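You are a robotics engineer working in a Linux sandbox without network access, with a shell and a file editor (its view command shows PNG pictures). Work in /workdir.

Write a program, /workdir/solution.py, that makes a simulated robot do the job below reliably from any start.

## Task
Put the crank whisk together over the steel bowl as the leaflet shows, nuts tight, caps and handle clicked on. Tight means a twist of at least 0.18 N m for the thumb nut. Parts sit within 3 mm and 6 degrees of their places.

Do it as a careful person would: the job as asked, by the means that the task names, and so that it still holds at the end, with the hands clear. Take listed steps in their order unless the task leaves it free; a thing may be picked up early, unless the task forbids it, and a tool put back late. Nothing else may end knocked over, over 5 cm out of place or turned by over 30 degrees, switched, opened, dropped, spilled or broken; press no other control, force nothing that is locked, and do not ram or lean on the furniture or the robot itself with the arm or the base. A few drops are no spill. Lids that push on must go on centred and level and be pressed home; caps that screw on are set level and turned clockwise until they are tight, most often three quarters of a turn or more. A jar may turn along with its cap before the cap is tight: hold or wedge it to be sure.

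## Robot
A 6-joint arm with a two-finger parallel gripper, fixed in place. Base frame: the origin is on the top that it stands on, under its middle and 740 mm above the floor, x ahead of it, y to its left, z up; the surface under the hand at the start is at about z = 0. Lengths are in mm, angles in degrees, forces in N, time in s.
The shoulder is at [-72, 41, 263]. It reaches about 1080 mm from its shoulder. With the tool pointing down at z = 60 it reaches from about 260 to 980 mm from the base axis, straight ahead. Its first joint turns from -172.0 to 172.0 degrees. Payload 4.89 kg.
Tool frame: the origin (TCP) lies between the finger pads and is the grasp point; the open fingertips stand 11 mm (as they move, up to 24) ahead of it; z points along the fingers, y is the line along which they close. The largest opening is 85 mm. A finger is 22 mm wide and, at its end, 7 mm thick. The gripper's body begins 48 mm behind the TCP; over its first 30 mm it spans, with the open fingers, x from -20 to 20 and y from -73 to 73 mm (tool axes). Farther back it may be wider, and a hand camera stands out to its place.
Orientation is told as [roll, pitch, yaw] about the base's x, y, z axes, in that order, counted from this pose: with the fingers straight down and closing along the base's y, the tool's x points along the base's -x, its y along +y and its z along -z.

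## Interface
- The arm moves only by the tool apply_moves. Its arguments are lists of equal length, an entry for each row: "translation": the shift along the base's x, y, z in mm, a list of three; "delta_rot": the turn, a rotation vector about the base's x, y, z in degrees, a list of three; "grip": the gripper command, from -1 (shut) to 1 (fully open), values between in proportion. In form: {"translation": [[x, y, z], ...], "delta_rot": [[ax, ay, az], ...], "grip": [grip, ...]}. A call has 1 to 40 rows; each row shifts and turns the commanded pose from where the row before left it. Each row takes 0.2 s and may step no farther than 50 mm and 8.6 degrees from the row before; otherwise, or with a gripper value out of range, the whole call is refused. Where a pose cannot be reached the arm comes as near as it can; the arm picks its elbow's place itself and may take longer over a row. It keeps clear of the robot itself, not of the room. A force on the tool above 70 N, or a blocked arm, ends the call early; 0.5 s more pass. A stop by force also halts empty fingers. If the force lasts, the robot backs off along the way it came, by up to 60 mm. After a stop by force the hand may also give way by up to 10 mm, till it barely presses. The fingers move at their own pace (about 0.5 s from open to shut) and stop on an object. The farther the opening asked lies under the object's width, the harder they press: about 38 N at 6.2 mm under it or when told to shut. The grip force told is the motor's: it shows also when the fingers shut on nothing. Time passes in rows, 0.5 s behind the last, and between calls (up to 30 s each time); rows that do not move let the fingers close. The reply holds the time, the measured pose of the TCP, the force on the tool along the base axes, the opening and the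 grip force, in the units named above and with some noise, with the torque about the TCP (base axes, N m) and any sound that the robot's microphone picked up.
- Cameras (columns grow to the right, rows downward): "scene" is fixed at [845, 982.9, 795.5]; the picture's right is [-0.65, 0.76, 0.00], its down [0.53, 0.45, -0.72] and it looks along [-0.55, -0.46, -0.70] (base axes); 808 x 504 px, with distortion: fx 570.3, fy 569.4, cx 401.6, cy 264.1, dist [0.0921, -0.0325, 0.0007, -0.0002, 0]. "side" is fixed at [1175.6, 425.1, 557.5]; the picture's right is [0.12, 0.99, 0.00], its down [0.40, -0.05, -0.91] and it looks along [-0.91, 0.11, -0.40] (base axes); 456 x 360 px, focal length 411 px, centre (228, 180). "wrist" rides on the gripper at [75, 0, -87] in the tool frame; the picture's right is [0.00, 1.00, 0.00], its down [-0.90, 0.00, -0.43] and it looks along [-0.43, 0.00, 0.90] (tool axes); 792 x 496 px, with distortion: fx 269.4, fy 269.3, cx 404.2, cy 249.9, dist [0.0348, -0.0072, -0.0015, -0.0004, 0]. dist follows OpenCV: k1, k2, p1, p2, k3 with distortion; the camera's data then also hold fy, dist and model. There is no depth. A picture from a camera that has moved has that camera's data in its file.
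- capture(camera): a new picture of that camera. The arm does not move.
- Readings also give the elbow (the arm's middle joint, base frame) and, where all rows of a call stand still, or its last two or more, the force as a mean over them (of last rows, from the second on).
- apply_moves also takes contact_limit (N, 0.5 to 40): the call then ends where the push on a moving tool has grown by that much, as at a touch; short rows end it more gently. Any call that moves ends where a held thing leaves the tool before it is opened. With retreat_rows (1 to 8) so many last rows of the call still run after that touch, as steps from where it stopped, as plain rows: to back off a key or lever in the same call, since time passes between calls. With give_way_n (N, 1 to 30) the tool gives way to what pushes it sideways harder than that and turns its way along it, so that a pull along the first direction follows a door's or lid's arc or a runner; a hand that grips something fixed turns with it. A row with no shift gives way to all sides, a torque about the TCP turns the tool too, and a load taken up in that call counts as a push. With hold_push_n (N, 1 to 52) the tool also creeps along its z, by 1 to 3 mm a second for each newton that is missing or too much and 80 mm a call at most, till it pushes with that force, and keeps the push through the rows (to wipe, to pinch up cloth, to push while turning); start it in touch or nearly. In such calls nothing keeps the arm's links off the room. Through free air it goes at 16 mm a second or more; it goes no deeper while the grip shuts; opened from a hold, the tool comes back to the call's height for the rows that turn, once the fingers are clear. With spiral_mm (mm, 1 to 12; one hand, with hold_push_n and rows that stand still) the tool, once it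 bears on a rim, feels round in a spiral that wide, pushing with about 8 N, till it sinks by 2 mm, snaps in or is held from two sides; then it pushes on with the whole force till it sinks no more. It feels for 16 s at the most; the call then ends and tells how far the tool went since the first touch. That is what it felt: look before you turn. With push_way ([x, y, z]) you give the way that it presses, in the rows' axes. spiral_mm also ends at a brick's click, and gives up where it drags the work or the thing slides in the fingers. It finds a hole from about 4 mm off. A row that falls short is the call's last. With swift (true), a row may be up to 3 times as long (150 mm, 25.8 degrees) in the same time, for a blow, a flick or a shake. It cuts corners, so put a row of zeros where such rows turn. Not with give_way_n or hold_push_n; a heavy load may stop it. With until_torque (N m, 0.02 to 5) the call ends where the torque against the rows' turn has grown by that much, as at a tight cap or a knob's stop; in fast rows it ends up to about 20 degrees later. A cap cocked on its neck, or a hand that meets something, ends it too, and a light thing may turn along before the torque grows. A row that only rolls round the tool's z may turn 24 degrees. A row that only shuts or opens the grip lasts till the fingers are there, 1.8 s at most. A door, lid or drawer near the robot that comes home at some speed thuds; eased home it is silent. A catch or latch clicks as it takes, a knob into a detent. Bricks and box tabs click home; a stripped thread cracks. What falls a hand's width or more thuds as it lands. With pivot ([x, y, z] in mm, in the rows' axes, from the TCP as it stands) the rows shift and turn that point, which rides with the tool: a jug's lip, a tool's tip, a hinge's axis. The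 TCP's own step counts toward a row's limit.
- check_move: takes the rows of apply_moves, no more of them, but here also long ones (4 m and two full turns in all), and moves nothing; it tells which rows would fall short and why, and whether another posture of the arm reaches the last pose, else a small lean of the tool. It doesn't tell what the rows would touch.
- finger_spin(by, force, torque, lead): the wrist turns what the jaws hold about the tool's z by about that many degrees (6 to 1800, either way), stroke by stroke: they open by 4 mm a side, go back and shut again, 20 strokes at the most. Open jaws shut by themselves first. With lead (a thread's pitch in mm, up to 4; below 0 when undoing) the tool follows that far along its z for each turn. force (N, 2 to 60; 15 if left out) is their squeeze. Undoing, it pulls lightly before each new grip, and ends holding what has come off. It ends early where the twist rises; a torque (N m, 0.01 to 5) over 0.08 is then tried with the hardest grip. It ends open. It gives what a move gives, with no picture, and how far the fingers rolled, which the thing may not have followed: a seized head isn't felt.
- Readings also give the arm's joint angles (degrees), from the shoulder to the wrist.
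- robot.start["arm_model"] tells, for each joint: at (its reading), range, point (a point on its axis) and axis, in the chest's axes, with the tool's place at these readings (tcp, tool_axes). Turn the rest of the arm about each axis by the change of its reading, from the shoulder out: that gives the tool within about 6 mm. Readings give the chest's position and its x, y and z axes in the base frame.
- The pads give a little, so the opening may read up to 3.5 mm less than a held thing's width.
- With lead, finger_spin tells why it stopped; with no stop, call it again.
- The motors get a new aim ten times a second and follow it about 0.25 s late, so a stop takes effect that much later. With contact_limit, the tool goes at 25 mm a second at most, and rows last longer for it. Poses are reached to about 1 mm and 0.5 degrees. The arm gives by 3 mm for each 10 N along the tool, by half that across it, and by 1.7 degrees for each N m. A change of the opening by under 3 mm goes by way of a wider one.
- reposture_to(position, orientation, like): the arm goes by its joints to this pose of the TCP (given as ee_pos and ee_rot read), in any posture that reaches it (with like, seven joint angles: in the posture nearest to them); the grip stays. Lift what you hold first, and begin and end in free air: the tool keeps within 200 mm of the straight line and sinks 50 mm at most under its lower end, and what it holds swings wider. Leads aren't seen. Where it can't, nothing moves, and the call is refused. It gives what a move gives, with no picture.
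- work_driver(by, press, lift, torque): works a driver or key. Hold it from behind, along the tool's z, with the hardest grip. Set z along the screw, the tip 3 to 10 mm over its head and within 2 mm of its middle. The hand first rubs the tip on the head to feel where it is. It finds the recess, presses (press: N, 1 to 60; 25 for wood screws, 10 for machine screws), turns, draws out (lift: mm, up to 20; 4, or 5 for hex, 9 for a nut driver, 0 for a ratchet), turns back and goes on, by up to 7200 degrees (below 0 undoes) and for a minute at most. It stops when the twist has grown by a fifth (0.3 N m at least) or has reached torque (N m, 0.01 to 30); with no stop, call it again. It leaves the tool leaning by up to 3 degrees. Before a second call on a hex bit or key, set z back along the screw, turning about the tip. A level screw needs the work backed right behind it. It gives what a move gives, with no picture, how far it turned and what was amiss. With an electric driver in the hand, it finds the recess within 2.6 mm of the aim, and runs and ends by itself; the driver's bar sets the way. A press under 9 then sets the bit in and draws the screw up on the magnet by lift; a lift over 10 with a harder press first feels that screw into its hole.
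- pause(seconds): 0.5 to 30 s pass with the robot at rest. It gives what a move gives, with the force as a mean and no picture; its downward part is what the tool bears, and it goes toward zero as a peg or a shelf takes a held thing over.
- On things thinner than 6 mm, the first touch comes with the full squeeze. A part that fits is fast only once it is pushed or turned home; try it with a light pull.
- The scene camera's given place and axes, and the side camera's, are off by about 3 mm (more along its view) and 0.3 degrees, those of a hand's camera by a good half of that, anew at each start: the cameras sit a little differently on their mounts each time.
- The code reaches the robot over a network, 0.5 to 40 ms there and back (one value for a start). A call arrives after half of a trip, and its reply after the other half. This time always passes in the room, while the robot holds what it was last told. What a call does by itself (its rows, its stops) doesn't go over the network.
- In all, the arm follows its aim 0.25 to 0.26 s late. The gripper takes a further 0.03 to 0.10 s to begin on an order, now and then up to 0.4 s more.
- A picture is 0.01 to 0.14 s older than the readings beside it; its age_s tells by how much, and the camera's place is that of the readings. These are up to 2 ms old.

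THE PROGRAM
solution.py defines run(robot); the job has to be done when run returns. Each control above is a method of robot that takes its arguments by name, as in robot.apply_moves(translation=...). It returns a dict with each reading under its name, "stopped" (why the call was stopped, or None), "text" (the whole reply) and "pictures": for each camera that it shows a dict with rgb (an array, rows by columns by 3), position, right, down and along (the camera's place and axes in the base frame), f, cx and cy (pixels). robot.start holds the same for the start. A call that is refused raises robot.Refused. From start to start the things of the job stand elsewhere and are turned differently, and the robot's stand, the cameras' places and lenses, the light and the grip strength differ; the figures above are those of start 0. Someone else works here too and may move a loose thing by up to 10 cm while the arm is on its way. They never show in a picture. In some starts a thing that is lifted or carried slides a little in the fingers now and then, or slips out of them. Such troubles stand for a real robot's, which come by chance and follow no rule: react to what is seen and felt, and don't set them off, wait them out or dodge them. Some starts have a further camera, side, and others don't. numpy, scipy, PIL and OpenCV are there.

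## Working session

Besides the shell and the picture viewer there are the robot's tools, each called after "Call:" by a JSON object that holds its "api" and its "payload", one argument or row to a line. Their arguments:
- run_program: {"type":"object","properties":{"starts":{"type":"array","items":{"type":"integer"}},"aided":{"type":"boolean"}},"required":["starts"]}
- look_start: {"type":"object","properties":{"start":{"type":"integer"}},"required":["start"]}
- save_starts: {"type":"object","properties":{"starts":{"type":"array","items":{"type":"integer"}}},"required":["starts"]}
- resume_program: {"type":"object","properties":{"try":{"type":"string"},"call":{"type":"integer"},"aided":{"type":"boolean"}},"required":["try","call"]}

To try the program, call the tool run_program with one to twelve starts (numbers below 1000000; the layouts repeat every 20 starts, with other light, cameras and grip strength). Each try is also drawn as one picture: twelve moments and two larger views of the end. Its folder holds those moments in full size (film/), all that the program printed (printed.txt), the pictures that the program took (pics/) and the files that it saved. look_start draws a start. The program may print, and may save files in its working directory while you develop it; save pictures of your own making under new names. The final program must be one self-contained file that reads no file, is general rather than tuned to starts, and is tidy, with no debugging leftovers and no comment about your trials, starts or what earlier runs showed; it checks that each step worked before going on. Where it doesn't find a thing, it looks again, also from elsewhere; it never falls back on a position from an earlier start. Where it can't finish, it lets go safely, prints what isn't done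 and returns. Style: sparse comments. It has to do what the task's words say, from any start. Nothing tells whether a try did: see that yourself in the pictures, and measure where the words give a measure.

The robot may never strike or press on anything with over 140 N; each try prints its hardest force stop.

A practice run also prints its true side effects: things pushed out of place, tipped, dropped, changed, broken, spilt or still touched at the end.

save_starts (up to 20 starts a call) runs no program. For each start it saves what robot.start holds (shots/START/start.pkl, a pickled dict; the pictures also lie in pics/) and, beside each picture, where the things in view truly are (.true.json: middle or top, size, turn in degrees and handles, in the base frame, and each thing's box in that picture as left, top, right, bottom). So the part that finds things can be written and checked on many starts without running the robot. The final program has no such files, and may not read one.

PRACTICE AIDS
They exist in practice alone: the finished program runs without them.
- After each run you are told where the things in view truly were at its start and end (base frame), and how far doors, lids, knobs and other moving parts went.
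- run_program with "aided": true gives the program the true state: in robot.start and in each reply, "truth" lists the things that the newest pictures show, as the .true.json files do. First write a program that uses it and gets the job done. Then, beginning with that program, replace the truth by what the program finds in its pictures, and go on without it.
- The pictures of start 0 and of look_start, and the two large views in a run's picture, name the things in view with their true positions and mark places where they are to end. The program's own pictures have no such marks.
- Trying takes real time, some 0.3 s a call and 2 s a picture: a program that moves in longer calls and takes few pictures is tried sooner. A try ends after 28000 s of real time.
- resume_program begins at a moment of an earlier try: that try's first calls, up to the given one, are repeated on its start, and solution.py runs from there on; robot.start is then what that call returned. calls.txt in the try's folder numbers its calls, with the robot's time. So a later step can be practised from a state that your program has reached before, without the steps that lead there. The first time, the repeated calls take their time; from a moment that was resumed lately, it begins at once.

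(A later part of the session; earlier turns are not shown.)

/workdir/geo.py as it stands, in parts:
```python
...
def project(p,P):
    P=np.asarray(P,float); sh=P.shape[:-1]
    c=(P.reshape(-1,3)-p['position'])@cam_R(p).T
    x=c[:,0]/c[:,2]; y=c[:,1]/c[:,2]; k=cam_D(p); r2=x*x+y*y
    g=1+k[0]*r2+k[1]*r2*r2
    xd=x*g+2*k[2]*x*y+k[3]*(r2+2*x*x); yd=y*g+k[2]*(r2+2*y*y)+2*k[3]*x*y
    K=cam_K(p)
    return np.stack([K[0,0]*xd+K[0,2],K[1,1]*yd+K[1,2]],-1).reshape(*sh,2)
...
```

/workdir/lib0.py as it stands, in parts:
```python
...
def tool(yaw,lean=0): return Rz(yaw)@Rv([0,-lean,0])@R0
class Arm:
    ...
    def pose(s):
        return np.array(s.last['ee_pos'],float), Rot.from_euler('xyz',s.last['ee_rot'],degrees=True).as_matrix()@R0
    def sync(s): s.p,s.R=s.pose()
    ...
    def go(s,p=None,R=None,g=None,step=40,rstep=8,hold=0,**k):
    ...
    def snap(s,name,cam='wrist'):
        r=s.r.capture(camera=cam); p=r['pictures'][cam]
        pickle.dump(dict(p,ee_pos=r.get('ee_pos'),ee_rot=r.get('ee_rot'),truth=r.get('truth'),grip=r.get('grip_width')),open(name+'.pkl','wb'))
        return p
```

View /workdir/v/a.png

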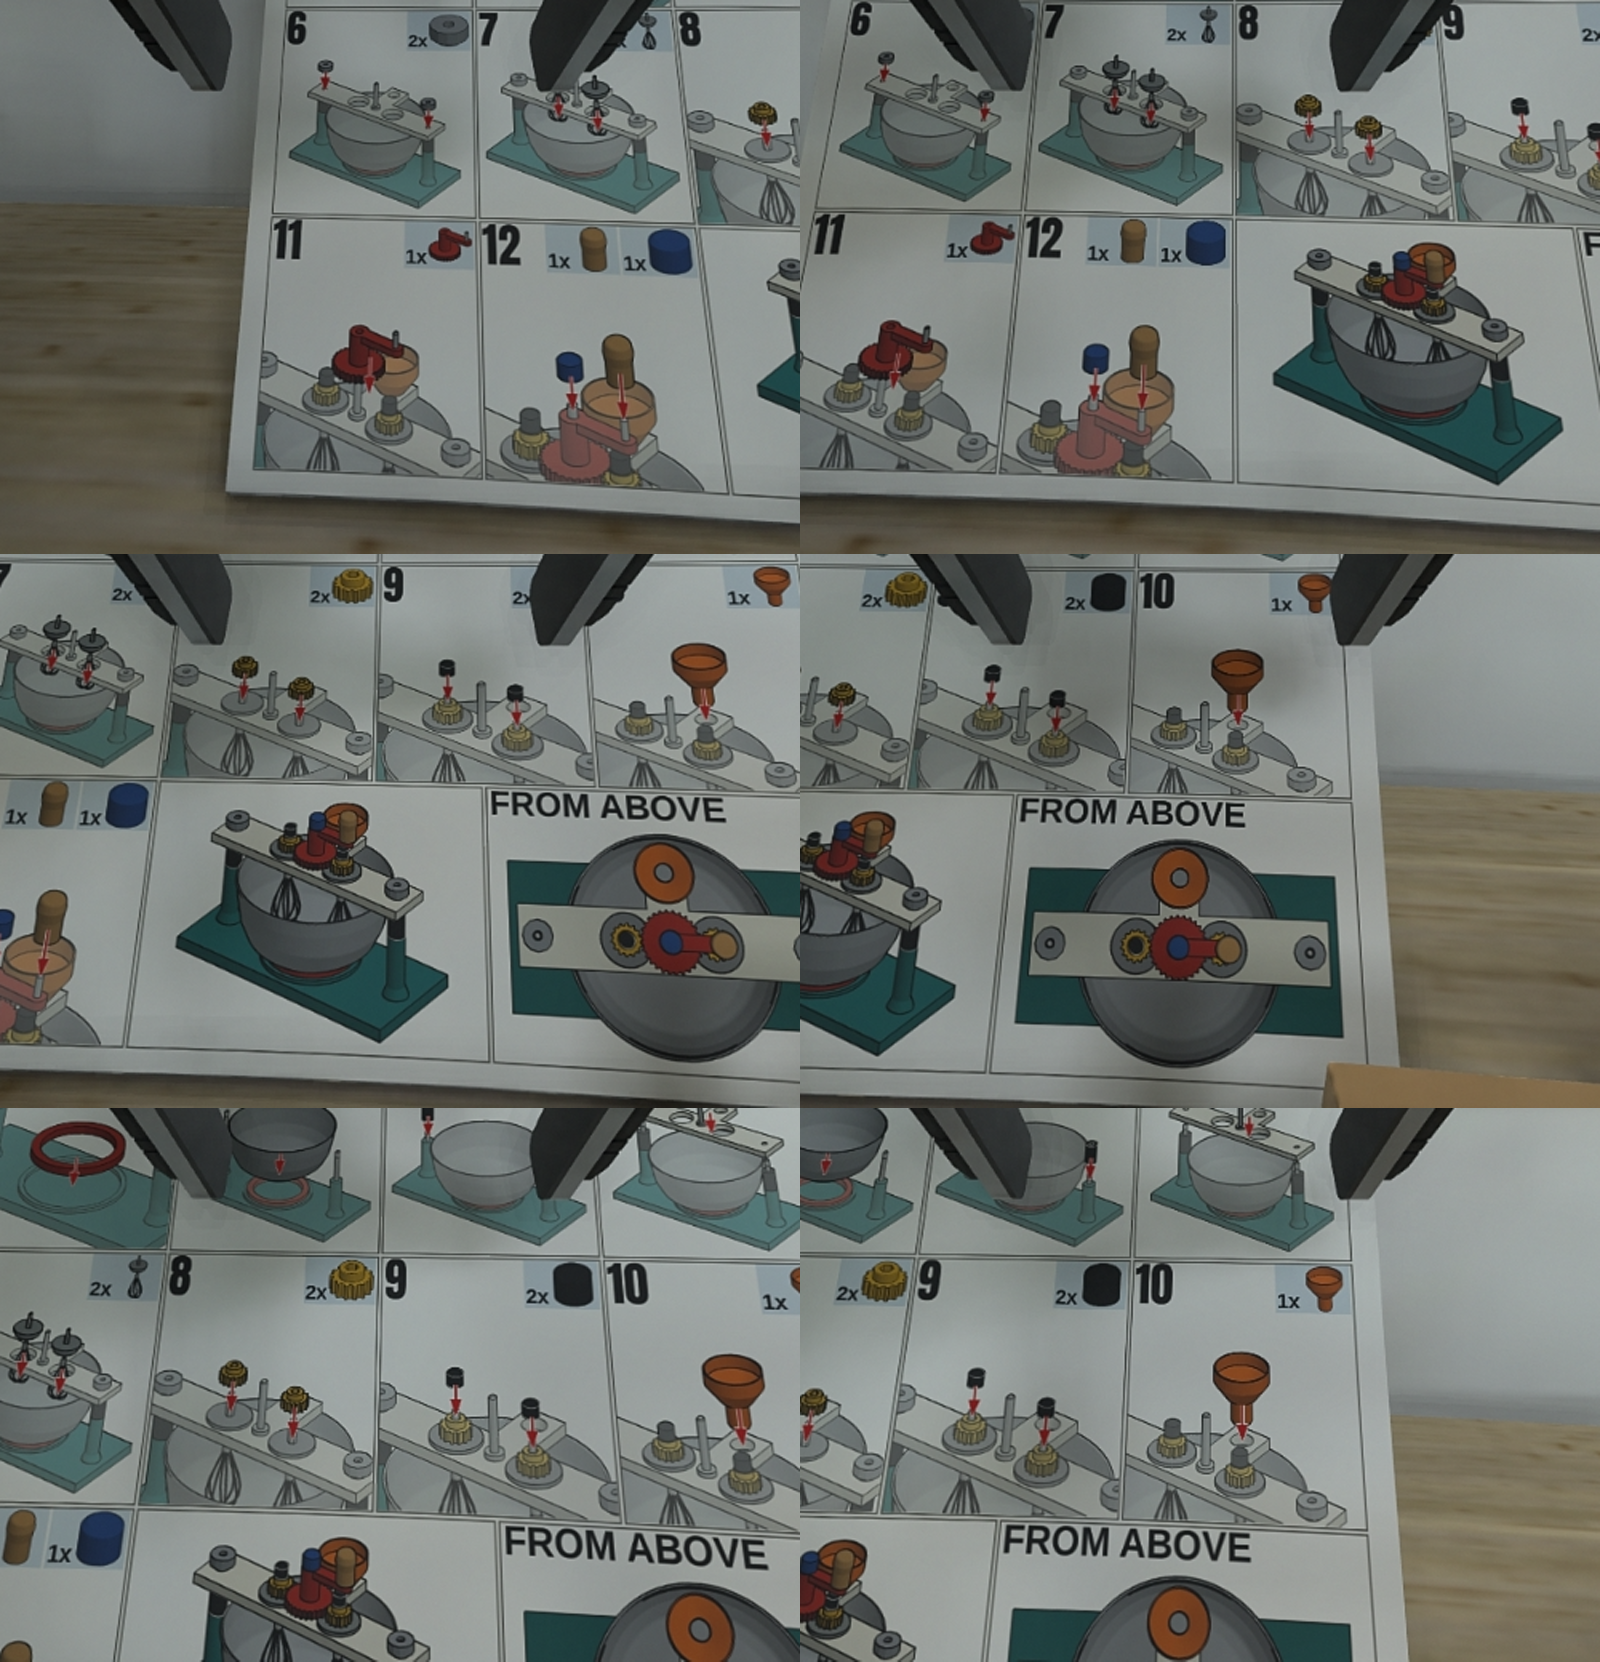

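```bash
cd /workdir; cat > solution.py <<'E'
import os,sys
sys.path.insert(0,'/workdir')
from lib0 import *
CAM=np.array([75,0,-87.])
def run(robot):
    a=Arm(robot)
    def view(name,cam,yaw,lean=0):
        R=tool(yaw,lean); p=np.array(cam,float)-R@CAM
        a.go([a.p[0],a.p[1],max(a.p[2],200)]); a.go([p[0],p[1],max(p[2],200)],R)
        r=a.go(p,R,hold=1); e1=np.array(r['ee_pos'])-p
        r=a.go(p,R,hold=2); e2=np.array(r['ee_pos'])-p
        print(name,e1.round(1),e2.round(1),r['ee_rot'],r['force'],r['time_s'])
        a.snap(name)
    view('gear',[588,288,150],-90)
    view('gear2',[588-60,288,135],0,0)
    view('nut',[610,376,160],-90)
    view('whisk',[800,324,170],0)
    view('whisk2',[800,324,170],-90)
    view('whisk3',[800,220,180],-90)
    view('crank',[767,193,180],-90)
    view('crank2',[690,193,170],0)
    view('cap',[540,160,140],0)
    view('handle',[450,120,150],-90)
    view('stand',[381,290,300],-90)
    view('stand2',[381,160,270],90)
    view('post',[511,230,270],90)
    view('bridge',[406,442,290],-90)
    view('bridge2',[406,400,290],0)
    view('ring',[129,258,200],90)
    view('bowl',[0,420,300],90)
    view('rack',[720,400,280],90)
E
```

```text
(no output)
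```

Call:
{"api": "run_program", "payload": {
  "starts": [1],
  "aided": true
}}

```text
start 1: the program ran to its end; ended at 112 s after 90 calls; force stops 0; side effects: none; picture: runs/003_start1/film.png
truly, at the start (base frame, mm): whisk stand middle [381.0, 290.0, 79.0], turned 4.0 degrees; bowl ring middle [129.0, 258.0, 6.0], turned -16.0 degrees; footed steel bowl middle [-3.0, 488.0, 52.0], turned -82.0 degrees; gear bridge middle [406.0, 442.0, 37.0], turned 0.0 degrees; spacer middle [650.0, 277.0, 20.0], turned 160.0 degrees; wire whisk middle [801.0, 324.0, 22.0], turned -142.0 degrees; small gear middle [839.0, 535.0, 9.0], turned -117.0 degrees; spacer middle [657.0, 331.0, 20.0], turned -90.0 degrees; wire whisk middle [798.0, 219.0, 22.0], turned -115.0 degrees; small gear middle [588.0, 288.0, 9.0], turned 159.0 degrees; crank gear middle [767.0, 193.0, 32.0], turned 47.0 degrees; sugar funnel middle [785.0, 455.0, 116.0], turned 0.0 degrees; thumb nut middle [715.0, 542.0, 8.0], turned 179.0 degrees; spindle cap middle [592.0, 197.0, 7.0], turned -68.0 degrees; thumb nut middle [610.0, 376.0, 8.0], turned -114.0 degrees; spindle cap middle [874.0, 329.0, 7.0], turned 29.0 degrees
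truly, at the end (base frame, mm): whisk stand middle [381.0, 290.0, 79.0], turned 4.0 degrees; bowl ring middle [129.0, 258.0, 6.0], turned -16.0 degrees; footed steel bowl middle [-3.0, 488.0, 52.0], turned -82.0 degrees; gear bridge middle [406.0, 442.0, 37.0], turned 0.0 degrees; spacer middle [650.0, 277.0, 20.0], turned 160.0 degrees; wire whisk middle [801.0, 324.0, 22.0], turned -142.0 degrees; small gear middle [839.0, 535.0, 9.0], turned -117.0 degrees; spacer middle [657.0, 331.0, 20.0], turned -90.0 degrees; wire whisk middle [798.0, 219.0, 22.0], turned -115.0 degrees; small gear middle [588.0, 288.0, 9.0], turned 159.0 degrees; crank gear middle [767.0, 193.0, 32.0], turned 47.0 degrees; sugar funnel middle [785.0, 455.0, 116.0], turned 0.0 degrees; thumb nut middle [715.0, 542.0, 8.0], turned 179.0 degrees; spindle cap middle [592.0, 197.0, 7.0], turned -68.0 degrees; thumb nut middle [610.0, 376.0, 8.0], turned -114.0 degrees; spindle cap middle [874.0, 329.0, 7.0], turned 29.0 degrees
gear [ 0.8 -0.9  1.2] [ 0.9 -0.9  1.4] [-0.1, 0.0, -89.9] [-1.2, -0.7, -0.1] 6.4
gear2 [-0.1 -1.7  5.4] [-0.2 -1.8  5.3] [0.3, 2.2, 0.1] [5.8, -1.6, 8.0] 13.4
nut [ 0.  -0.3 -2.6] [ 0.  -0.3 -2.6] [0.0, -0.1, -89.8] [0.2, 0.1, -0.2] 20.5
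whisk [-1.1 -1.2  1.3] [-1.  -1.2  1.6] [0.2, 0.0, 0.1] [-0.3, 0.2, -0.1] 27.3
whisk2 [ 3.7 -3.2 -0.1] [ 3.7 -3.1  0.1] [-0.1, 0.1, -89.7] [0.0, -0.2, 0.6] 33.9
whisk3 [-1.3 -0.5  0.4] [-1.4 -0.6  0.5] [-0.1, 0.1, -89.7] [-0.5, -0.4, -1.0] 38.7
crank [ 1.  -0.7 -1.8] [ 1.  -0.7 -1.5] [-0.1, 0.1, -89.7] [0.0, 0.0, 0.5] 43.4
crank2 [-3.4  0.2 -2. ] [-3.3  0.2 -1.8] [-0.2, -0.1, 0.0] [-0.3, -0.6, 0.0] 50.0
cap [ 0.3 -1.7 -3.3] [ 0.3 -1.7 -3.1] [0.0, 0.1, 0.0] [0.2, -0.6, 0.1] 55.2
handle [-0.7 -2.9 -0.5] [-0.7 -3.  -0.5] [-0.1, 0.2, -89.9] [1.0, -0.4, 0.1] 62.6
stand [-2.3 -3.   0.1] [-2.3 -3.   0.1] [-0.1, 0.2, -89.9] [-0.6, 0.0, 0.7] 67.8
stand2 [-0.1 -1.  -1.3] [-0.1 -1.  -1.2] [0.0, 0.0, 90.0] [0.6, 0.4, 0.5] 75.8
post [ 0.2  1.3 -0.1] [ 0.1  1.3 -0.1] [0.0, 0.0, 90.0] [-0.6, -0.5, 0.0] 80.0
bridge [-1.1 -0.4 -1.3] [-1.1 -0.4 -1.3] [-0.2, 0.0, -89.7] [0.5, 0.1, 0.0] 88.1
bridge2 [-2.4 -0.6 -3.2] [-2.4 -0.6 -3.2] [0.0, 0.0, 0.1] [0.2, 0.5, -0.5] 93.9
ring [-1.2 -2.6 -1.8] [-1.2 -2.6 -1.8] [0.1, -0.2, 90.0] [-0.3, -0.5, 1.3] 100.1
bowl [-2.5 -0.8 -1.7] [-2.5 -0.8 -1.7] [0.1, -0.2, 90.0] [0.2, 0.1, 0.5] 105.2
rack [-1.4  0.9 -1.7] [-1.4  0.9 -1.7] [0.0, -0.1, 90.1] [-0.2, -0.1, -0.7] 112.4
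```

```bash
cd /workdir; cat > show.py <<'E'
import sys,pickle,cv2,numpy as np
# usage: show.py dir cols scale name[:x0,y0,x1,y1] ...
d,cols,sc=sys.argv[1],int(sys.argv[2]),float(sys.argv[3]); ims=[]
for a in sys.argv[4:]:
    n,*c=a.split(':')
    im=cv2.imread(f'{d}/{n}') if n.endswith(('.png','.jpg')) else pickle.load(open(f'{d}/{n}.pkl','rb'))['rgb'][...,::-1]
    if c: x0,y0,x1,y1=map(int,c[0].split(',')); im=im[y0:y1,x0:x1]
    im=cv2.resize(np.ascontiguousarray(im),None,fx=sc,fy=sc,interpolation=cv2.INTER_CUBIC if sc>=1 else cv2.INTER_AREA)
    cv2.putText(im,n,(3,14),0,0.5,(255,0,255),1); ims.append(im)
H=max(i.shape[0] for i in ims);W=max(i.shape[1] for i in ims)
out=np.zeros((H*-(-len(ims)//cols),W*cols,3),np.uint8)
for k,i in enumerate(ims): out[k//cols*H:k//cols*H+i.shape[0],k%cols*W:k%cols*W+i.shape[1]]=i
cv2.imwrite('/workdir/v/a.png',out)
E
python3 show.py runs/003_start1 2 2.0 gear:200,0,600,260 whisk:200,0,600,260 whisk2:200,0,600,260 whisk3:200,0,600,260 crank2:200,50,600,310 cap:200,50,600,310
```

```text
(no output)
```

View /workdir/v/a.png

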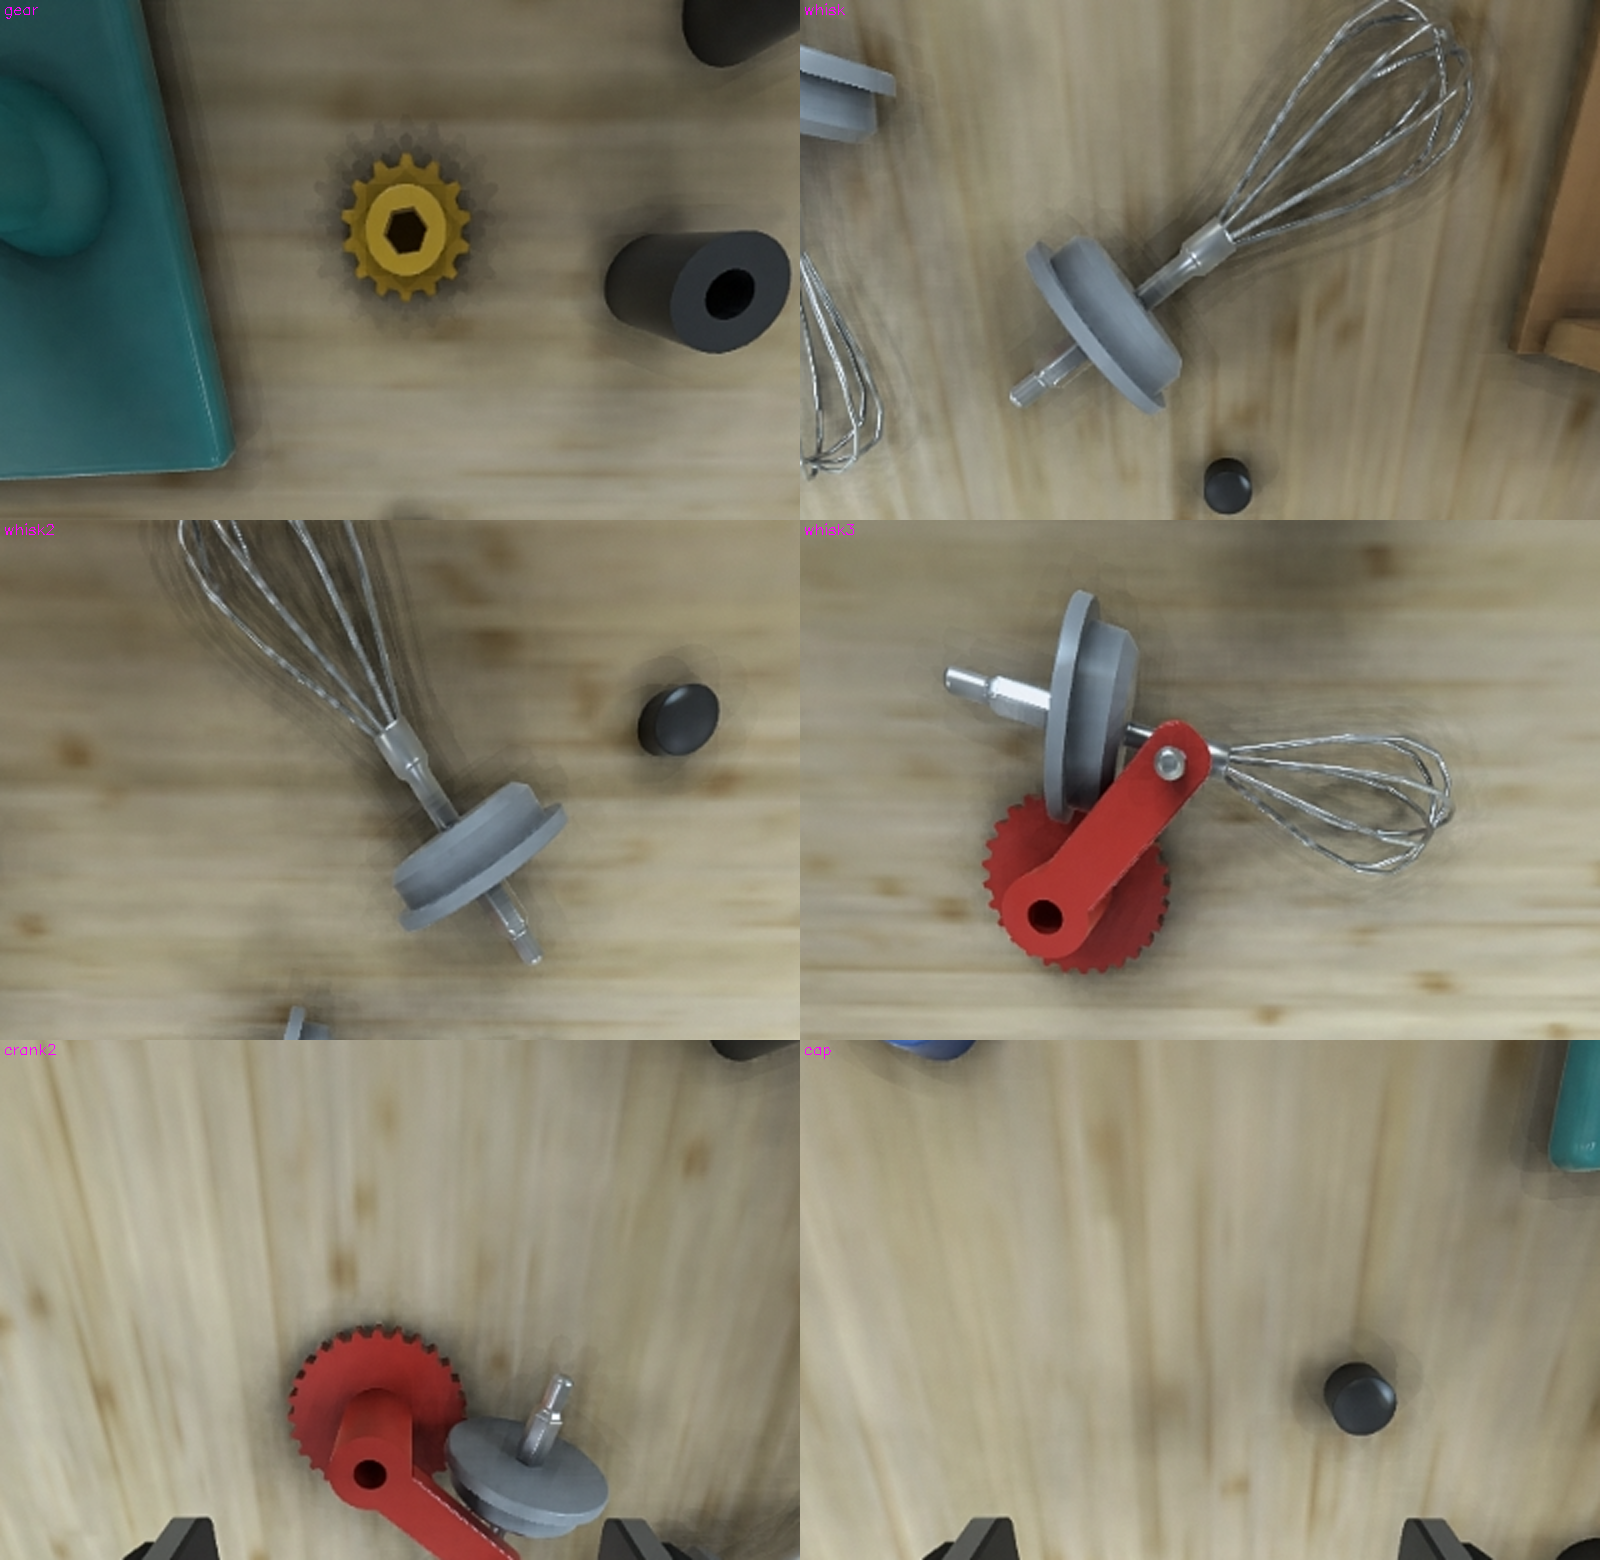

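```bash
cd /workdir; python3 show.py runs/003_start1 2 1.3 stand:100,0,700,330 stand2:100,0,700,330 bridge:100,0,700,330 bridge2:100,0,700,330 ring:100,0,700,330 bowl:100,0,700,330 rack:100,0,700,330 handle:100,0,700,330
```

```text
(no output)
```

View /workdir/v/a.png

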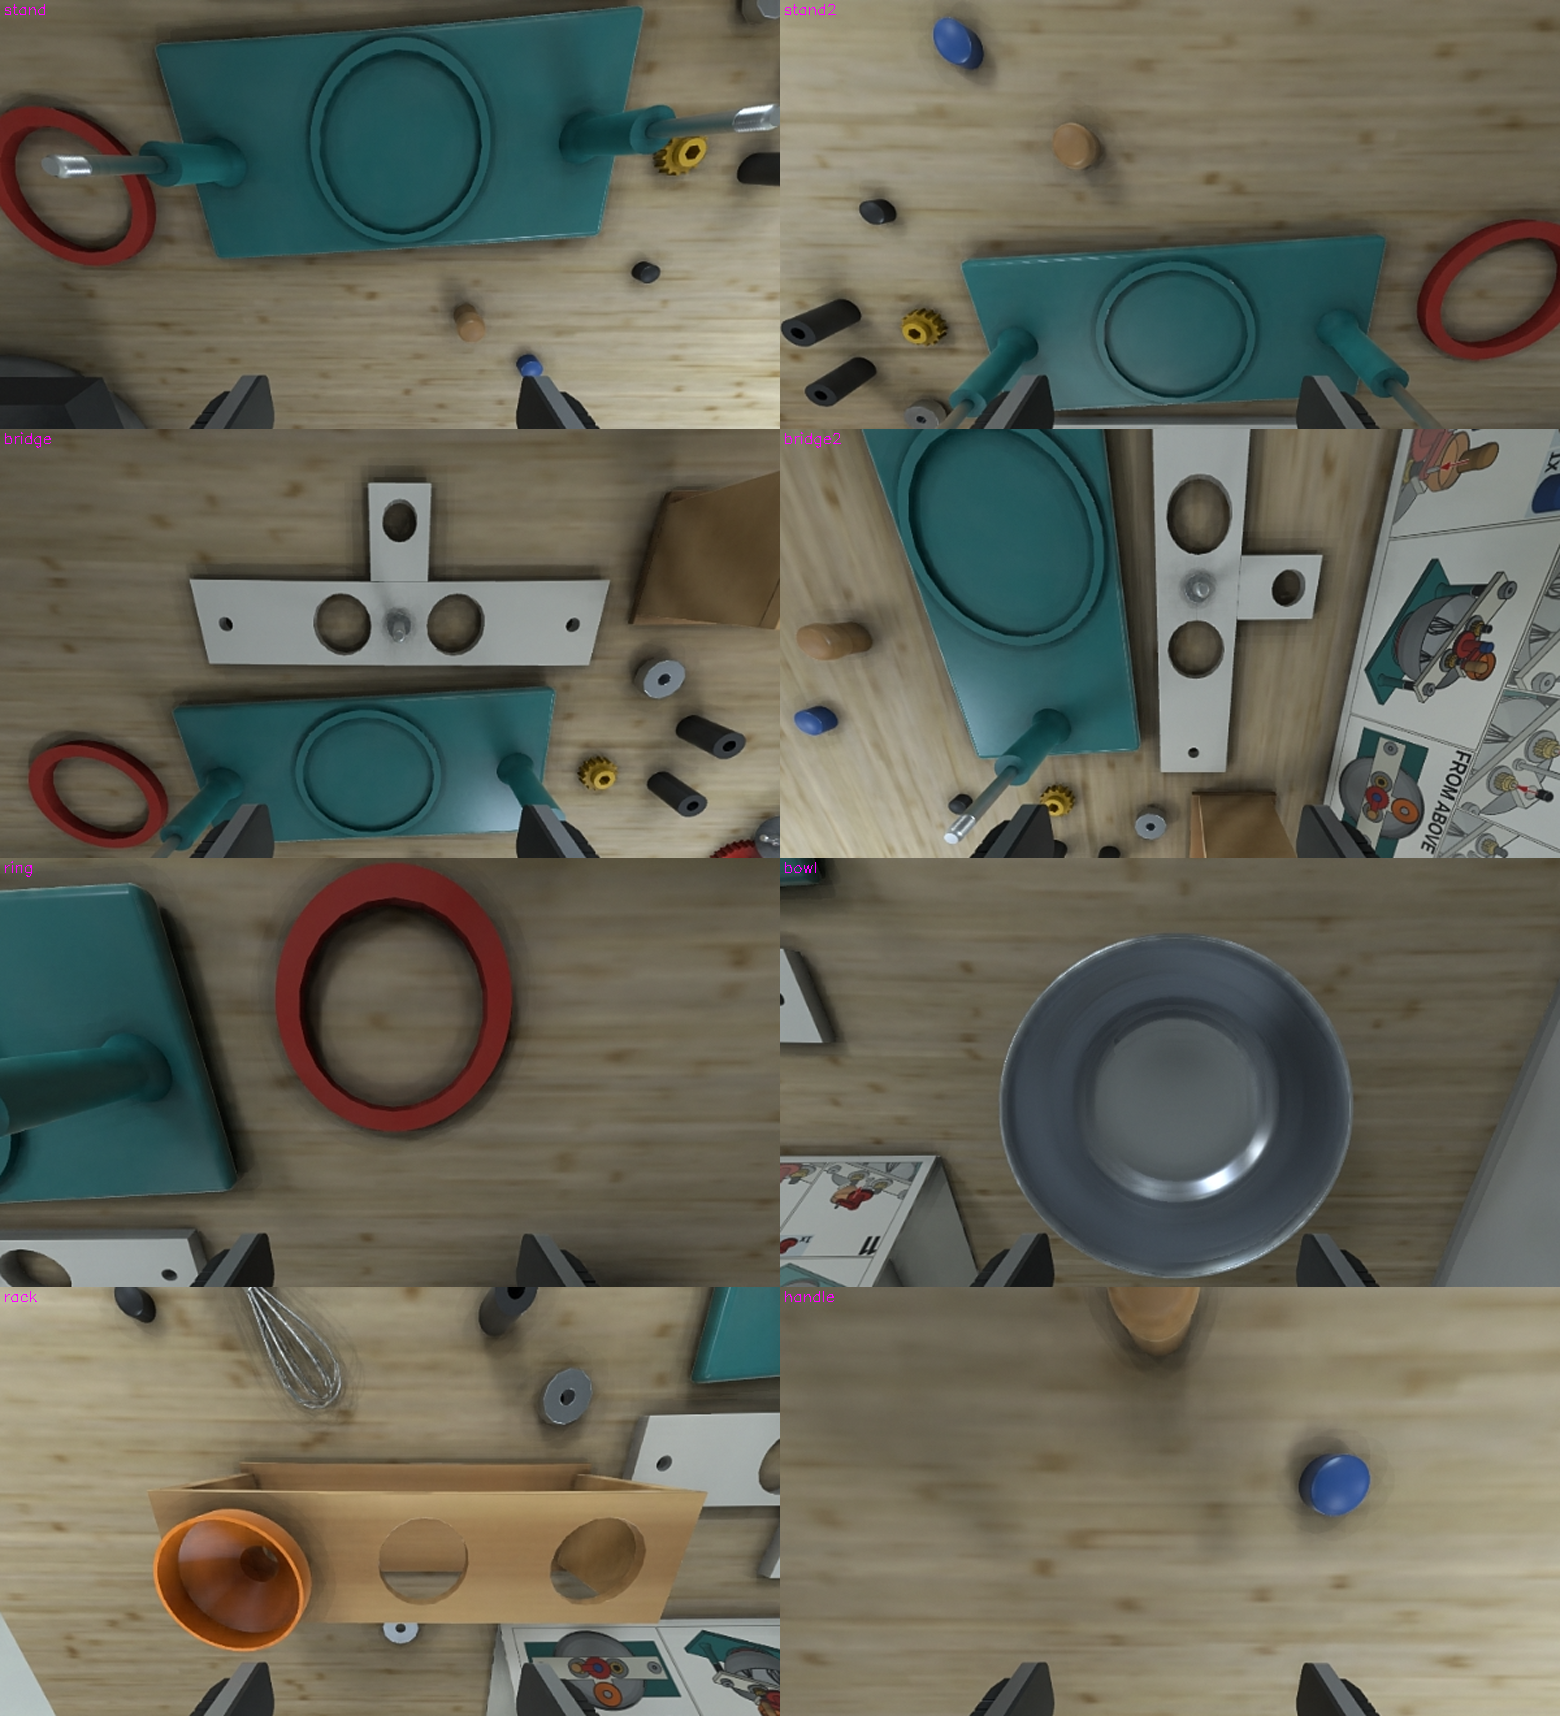

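```bash
cd /workdir; cat >> geo.py <<'E'
import pickle
def load(n): return pickle.load(open(n+'.pkl','rb'))
def plane_view(p,o,u,v,w,h,s):
    # o centre, u right, v up, w,h mm, s px/mm
    o,u,v=map(lambda a:np.asarray(a,float),(o,u,v))
    X,Y=np.meshgrid((np.arange(int(w*s))+.5)/s-w/2,h/2-(np.arange(int(h*s))+.5)/s)
    uv=project(p,o+X[...,None]*u+Y[...,None]*v).astype(np.float32)
    return cv2.remap(p['rgb'],uv[...,0],uv[...,1],cv2.INTER_CUBIC)[...,::-1].copy()
def grid(im,w,h,s,st=10,ox=0,oy=0):
    for x in range(-int(w/2//st)*st,int(w/2)+1,st):
        X=int(round((x+w/2)*s)); cv2.line(im,(X,0),(X,8),(0,255,255),1); cv2.putText(im,str(x+ox),(X-8,20),0,.35,(0,255,255),1)
        for y in range(-int(h/2//st)*st,int(h/2)+1,st):
            Y=int(round((h/2-y)*s)); cv2.circle(im,(X,Y),1,(255,0,255),-1)
    for y in range(-int(h/2//st)*st,int(h/2)+1,st):
        Y=int(round((h/2-y)*s)); cv2.putText(im,str(y+oy),(0,Y+4),0,.35,(0,255,255),1)
    return im
E
python3 -c "
from geo import *
D='runs/003_start1/'
a=np.radians(4);u=[np.cos(a),np.sin(a),0];v=[-np.sin(a),np.cos(a),0]
i1=grid(plane_view(load(D+'post'),[381,290,80],u,[0,0,1],320,170,5),320,170,5,oy=80)
i2=grid(plane_view(load(D+'bridge'),[406,442,10],[1,0,0],[0,1,0],320,130,5),320,130,5)
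cv2.imwrite('v/a.png',np.vstack([i1,i2]))
"
```

```text
(no output)
```

View /workdir/v/a.png

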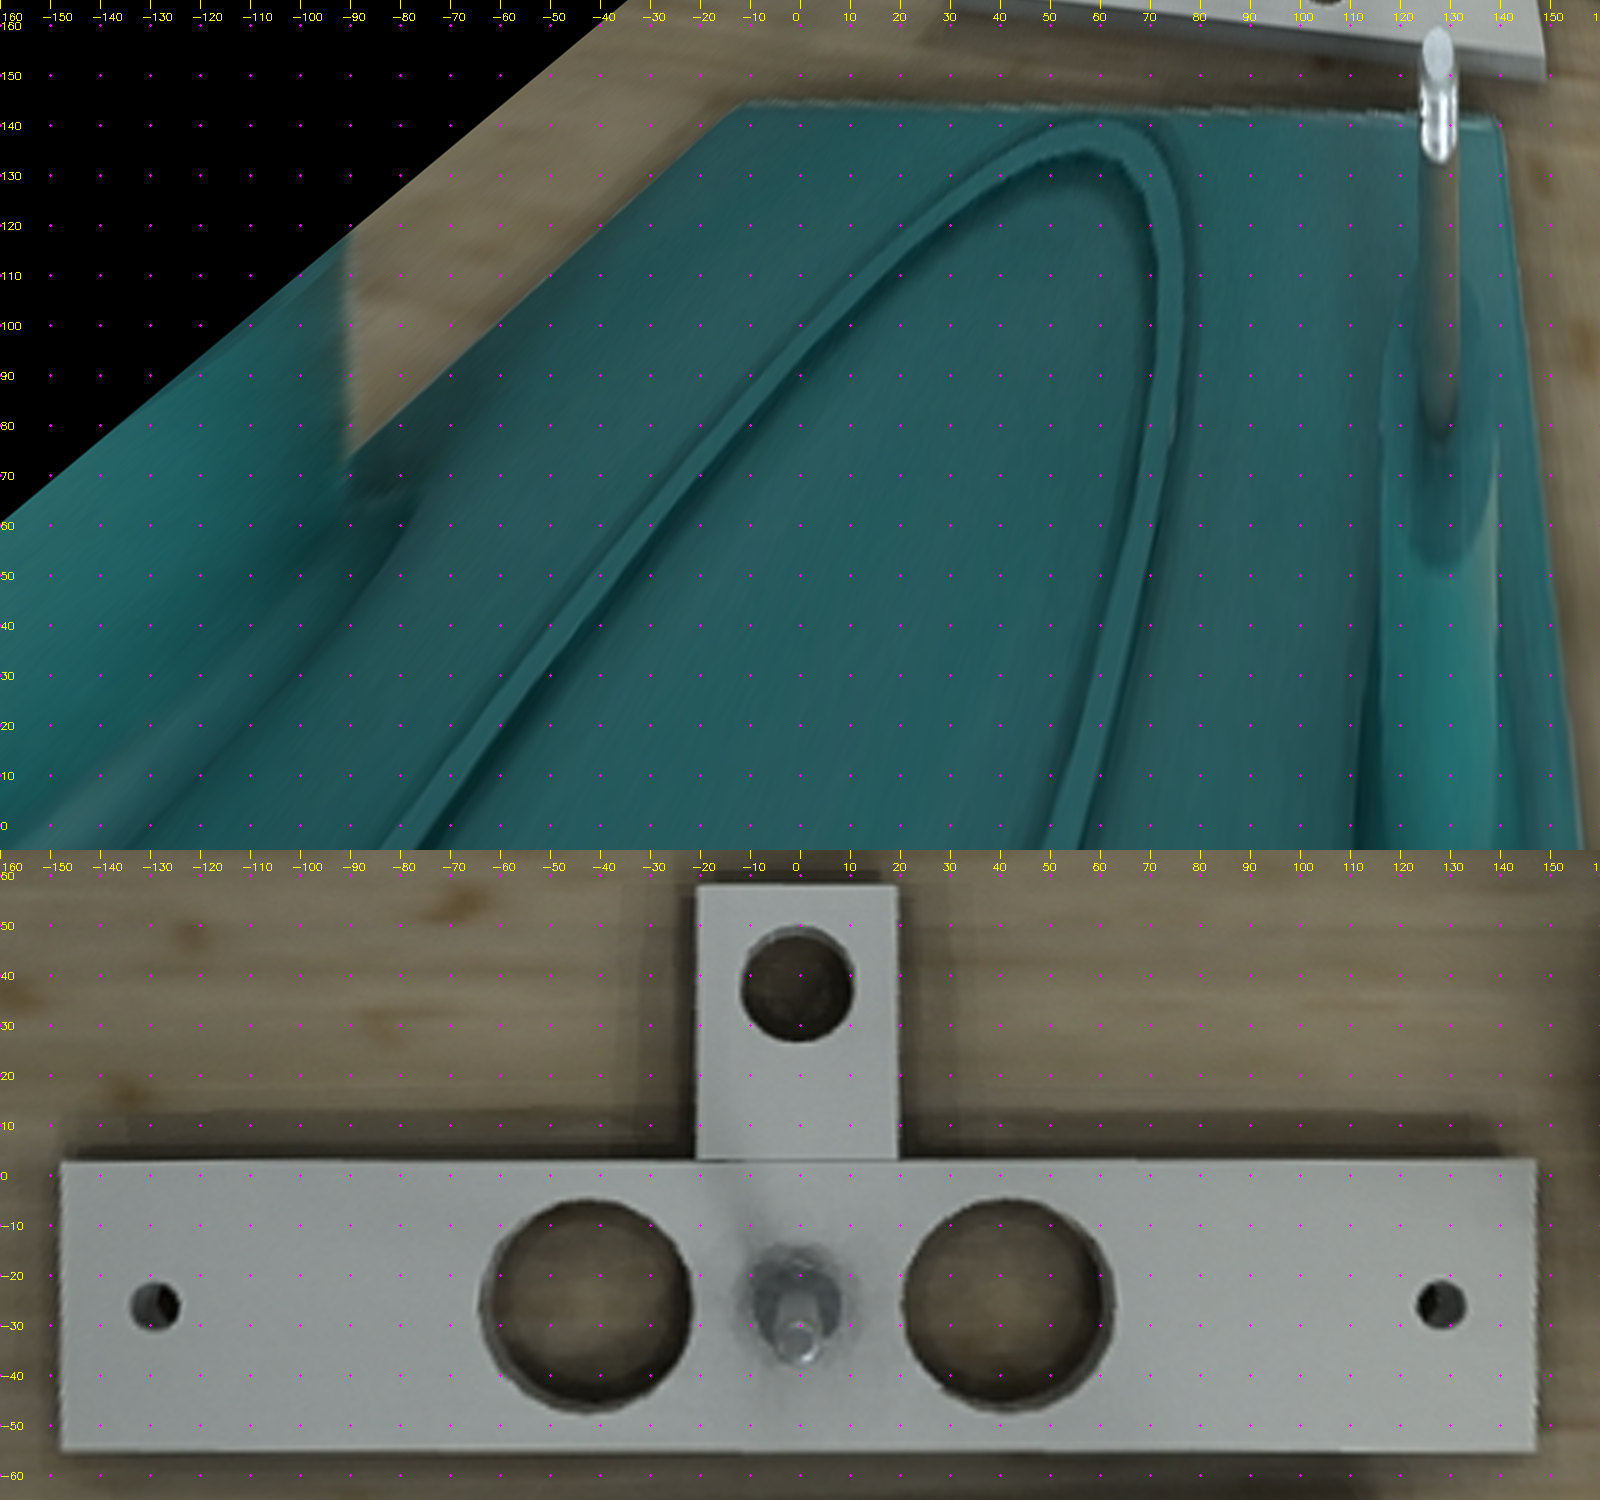

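```bash
cd /workdir; cat > solution.py <<'E'
import os,sys
sys.path.insert(0,'/workdir')
from lib0 import *
CAM=np.array([75,0,-87.])
def run(robot):
    a=Arm(robot)
    def go(p,R=None):
        a.sync(); R=a.R if R is None else R
        r=a.go(p,R); return np.array(r['ee_pos'])-p
    def view(name,cam,yaw,lean=0,safe=220):
        R=tool(yaw,lean); p=np.array(cam,float)-R@CAM
        a.sync()
        if a.p[2]<safe: go([a.p[0],a.p[1],safe])
        if p[2]<safe: go([p[0],p[1],safe],R)
        e=go(p,R)
        r=a.go(p,R); 
        c=a.snap(name); q,Rq=a.pose()
        print(name,e.round(1),(Rq.T@(c['position']-q)).round(2),(Rq.T@c['along']).round(4),r['ee_rot'],r['force'],r['time_s'])
        d=pickle.load(open(name+'.pkl','rb')); d['ee_pos']=r['ee_pos']; d['ee_rot']=r['ee_rot']; pickle.dump(d,open(name+'.pkl','wb'))
    p=np.array([600,100,250.]); R=tool(0)
    for k in range(3):
        p=p+[40,-30,20]
        print('big',[go(p,R).round(1) for i in range(4)])
    for d in (0.2,0.3,0.5,1,2,5,10,20):
        out=[]
        for s in (1,1,-1,-1):
            a.sync(); p0=a.p.copy(); r=a.go(p0+[s*d,0,0]); out.append((np.array(r['ee_pos'])-p0-[s*d,0,0]).round(1).tolist())
        print(d,out,r['time_s'])
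    for i,yaw in enumerate((0,90,180,90,0,-90)):
        view(f'cal{i}',[600,260,300],yaw)
    view('cal6',[480,260,280],0,25)
    view('cal7',[600,140,280],90,25)
    view('s_post',[509,130,110],90,45)
    view('s_small',[640,120,80],90,40)
    view('s_handle',[440,20,80],90,40)
    view('s_crank',[740,30,80],80,40)
    view('s_rack',[720,230,120],90,40,260)
    view('s_bowl',[60,290,100],110,45,260)
    print(a.last['truth'][:2])
E
```

```text
(no output)
```

Call:
{"api": "run_program", "payload": {
  "starts": [1],
  "aided": true
}}

```text
start 1: the program ran to its end; ended at 106 s after 109 calls; force stops 0; side effects: none; picture: runs/004_start1/film.png
truly, at the start (base frame, mm): whisk stand middle [381.0, 290.0, 79.0], turned 4.0 degrees; bowl ring middle [129.0, 258.0, 6.0], turned -16.0 degrees; footed steel bowl middle [-3.0, 488.0, 52.0], turned -82.0 degrees; gear bridge middle [406.0, 442.0, 37.0], turned 0.0 degrees; spacer middle [650.0, 277.0, 20.0], turned 160.0 degrees; wire whisk middle [801.0, 324.0, 22.0], turned -142.0 degrees; small gear middle [839.0, 535.0, 9.0], turned -117.0 degrees; spacer middle [657.0, 331.0, 20.0], turned -90.0 degrees; wire whisk middle [798.0, 219.0, 22.0], turned -115.0 degrees; small gear middle [588.0, 288.0, 9.0], turned 159.0 degrees; crank gear middle [767.0, 193.0, 32.0], turned 47.0 degrees; sugar funnel middle [785.0, 455.0, 116.0], turned 0.0 degrees; thumb nut middle [715.0, 542.0, 8.0], turned 179.0 degrees; spindle cap middle [592.0, 197.0, 7.0], turned -68.0 degrees; thumb nut middle [610.0, 376.0, 8.0], turned -114.0 degrees; spindle cap middle [874.0, 329.0, 7.0], turned 29.0 degrees
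truly, at the end (base frame, mm): whisk stand middle [381.0, 290.0, 79.0], turned 4.0 degrees; bowl ring middle [129.0, 258.0, 6.0], turned -16.0 degrees; footed steel bowl middle [-3.0, 488.0, 52.0], turned -82.0 degrees; gear bridge middle [406.0, 442.0, 37.0], turned 0.0 degrees; spacer middle [650.0, 277.0, 20.0], turned 160.0 degrees; wire whisk middle [801.0, 324.0, 22.0], turned -142.0 degrees; small gear middle [839.0, 535.0, 9.0], turned -117.0 degrees; spacer middle [657.0, 331.0, 20.0], turned -90.0 degrees; wire whisk middle [798.0, 219.0, 22.0], turned -115.0 degrees; small gear middle [588.0, 288.0, 9.0], turned 159.0 degrees; crank gear middle [767.0, 193.0, 32.0], turned 47.0 degrees; sugar funnel middle [785.0, 455.0, 116.0], turned 0.0 degrees; thumb nut middle [715.0, 542.0, 8.0], turned 179.0 degrees; spindle cap middle [592.0, 197.0, 7.0], turned -68.0 degrees; thumb nut middle [610.0, 376.0, 8.0], turned -114.0 degrees; spindle cap middle [874.0, 329.0, 7.0], turned 29.0 degrees
1.1, -1.2], [0.3, 0.1, 0.1], [0.3, 0.0, 0.0]] 16.6
0.5 [[1.0, 0.5, -0.2], [-0.5, -0.1, 0.1], [-0.9, -0.4, 0.1], [0.6, 0.0, -0.1]] 19.6
1 [[-1.1, 0.0, 0.0], [1.1, 0.3, 0.0], [-0.4, -0.6, 0.0], [0.3, 1.1, 1.2]] 22.7
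2 [[-1.0, -0.2, -1.4], [0.7, -0.2, 0.4], [0.9, -0.7, -0.2], [-0.3, 0.2, -0.1]] 25.6
5 [[0.0, 0.7, 0.3], [0.1, -0.2, 0.5], [-0.3, -0.1, -0.1], [-0.2, 0.8, -0.3]] 28.6
10 [[-1.0, 0.1, 1.3], [0.9, 0.0, 1.1], [1.1, 0.2, -1.6], [-1.8, -0.6, 0.1]] 31.5
20 [[1.0, 0.1, 1.0], [-0.6, -1.4, 0.1], [-1.2, 0.4, -1.0], [-0.5, 0.2, -0.7]] 34.5
cal0 [-0.5  0.3  0. ] [ 7.605e+01  7.000e-02 -8.683e+01] [-0.4304 -0.0014  0.9027] [0.0, -0.1, -0.1] [-0.4, 0.2, -0.8] 39.4
cal1 [-0.1 -0.4 -0.3] [ 74.65   1.11 -86.87] [-0.429  -0.0021  0.9034] [0.1, 0.1, 90.2] [0.5, 0.1, -0.2] 44.8
cal2 [-0.3  0.   0.8] [ 74.3   -0.14 -86.82] [-4.296e-01  8.000e-04  9.030e-01] [-0.1, -0.4, 179.7] [0.2, -0.2, -0.4] 50.1
cal3 [ 0.6  0.2 -0.4] [ 75.     1.14 -86.94] [-0.43   -0.002   0.9029] [0.1, 0.2, 90.3] [-0.1, 0.0, -1.0] 55.3
cal4 [ 0.2  0.  -0.4] [ 7.610e+01  3.000e-02 -8.687e+01] [-4.316e-01 -9.000e-04  9.021e-01] [-0.2, -0.2, 0.1] [-0.7, 0.2, 0.1] 60.6
cal5 [-1.7  0.4 -0.5] [ 75.1   -0.9  -86.96] [-4.298e-01  4.000e-04  9.029e-01] [0.0, -0.2, -90.0] [-1.2, 0.6, 0.3] 65.8
cal6 [-0.2 -0.9 -0.2] [ 7.615e+01 -6.000e-02 -8.696e+01] [-0.4311 -0.001   0.9023] [-0.3, -24.8, 0.0] [0.8, 0.8, 0.6] 70.3
cal7 [-0.1  0.9 -0.1] [ 75.2    0.78 -86.71] [-0.4308 -0.0018  0.9025] [0.0, -25.0, 90.1] [-0.3, -0.3, 0.7] 74.0
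s_post [ 1.   1.2 -1.1] [ 75.11   1.2  -86.7 ] [-4.303e-01 -3.000e-04  9.027e-01] [0.2, -44.9, 89.9] [0.0, 0.0, -1.1] 77.2
s_small [3.  0.6 1.6] [ 75.03   0.85 -86.86] [-0.4291 -0.0013  0.9032] [-0.3, -39.7, 89.9] [-0.1, -0.7, -0.2] 81.8
s_handle [-0.3 -3.1 -2.4] [ 74.9    0.71 -86.74] [-4.302e-01 -9.000e-04  9.028e-01] [0.6, -39.9, 89.8] [-0.1, 0.3, -1.0] 87.1
s_crank [-4.3  1.5 -3.1] [ 75.46   1.11 -86.95] [-0.4307 -0.0021  0.9025] [-0.3, -40.0, 80.3] [0.7, 0.3, 0.9] 92.9
s_rack [-1.9  2.1  0.8] [ 75.39   0.8  -86.63] [-0.4311 -0.0019  0.9024] [0.0, -40.2, 90.1] [0.5, -0.7, -0.7] 98.9
s_bowl [105.3  -6.5 166. ] [ 75.03   0.84 -86.77] [-4.295e-01 -7.000e-04  9.031e-01] [0.3, -44.6, 106.6] [-0.1, 0.6, -0.1] 105.5
[{'name': 'whisk stand', 'centre': [381.0, 290.0, 79.0], 'size': [310.0, 140.0, 158.0], 'yaw': 4.0, 'tilt': 0, 'foot_top_z': [0.0, 158.0]}, {'name': 'bowl ring', 'centre': [129.0, 258.0, 6.0], 'size': [112.0, 112.0, 11.0], 'yaw': -16.0, 'tilt': 0, 'foot_top_z': [0.0, 11.0]}]
```

```bash
cd /workdir; head -8 runs/004_start1/printed.txt; python3 show.py runs/004_start1 2 1.6 s_post:150,0,650,330 s_small:150,0,650,330 s_handle:150,0,650,330 s_crank:150,0,650,330 s_rack:150,0,650,330 s_bowl:150,0,650,330
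```

```text
big [array([ 0.4, -1.2,  0.6]), array([-0.2,  0.7,  0.7]), array([-0.6,  0. , -1.1]), array([ 0. , -0.5,  0.7])]
big [array([ 1.4, -0.4, -0.5]), array([-0.7,  0.5,  0.7]), array([-0.4,  0.4, -0.5]), array([0.3, 0.1, 0.2])]
big [array([ 0.2,  0.9, -1.6]), array([-0.4, -0.3,  0.8]), array([-0.5, -0.1, -0.5]), array([ 0.2, -0.4,  0.1])]
0.2 [[-0.2, 0.1, 0.2], [0.8, -0.3, -0.3], [-0.8, 0.5, 1.2], [0.2, -0.1, 0.0]] 13.6
0.3 [[0.1, 0.9, -0.1], [-0.8, -1.1, -1.2], [0.3, 0.1, 0.1], [0.3, 0.0, 0.0]] 16.6
0.5 [[1.0, 0.5, -0.2], [-0.5, -0.1, 0.1], [-0.9, -0.4, 0.1], [0.6, 0.0, -0.1]] 19.6
1 [[-1.1, 0.0, 0.0], [1.1, 0.3, 0.0], [-0.4, -0.6, 0.0], [0.3, 1.1, 1.2]] 22.7
2 [[-1.0, -0.2, -1.4], [0.7, -0.2, 0.4], [0.9, -0.7, -0.2], [-0.3, 0.2, -0.1]] 25.6
```

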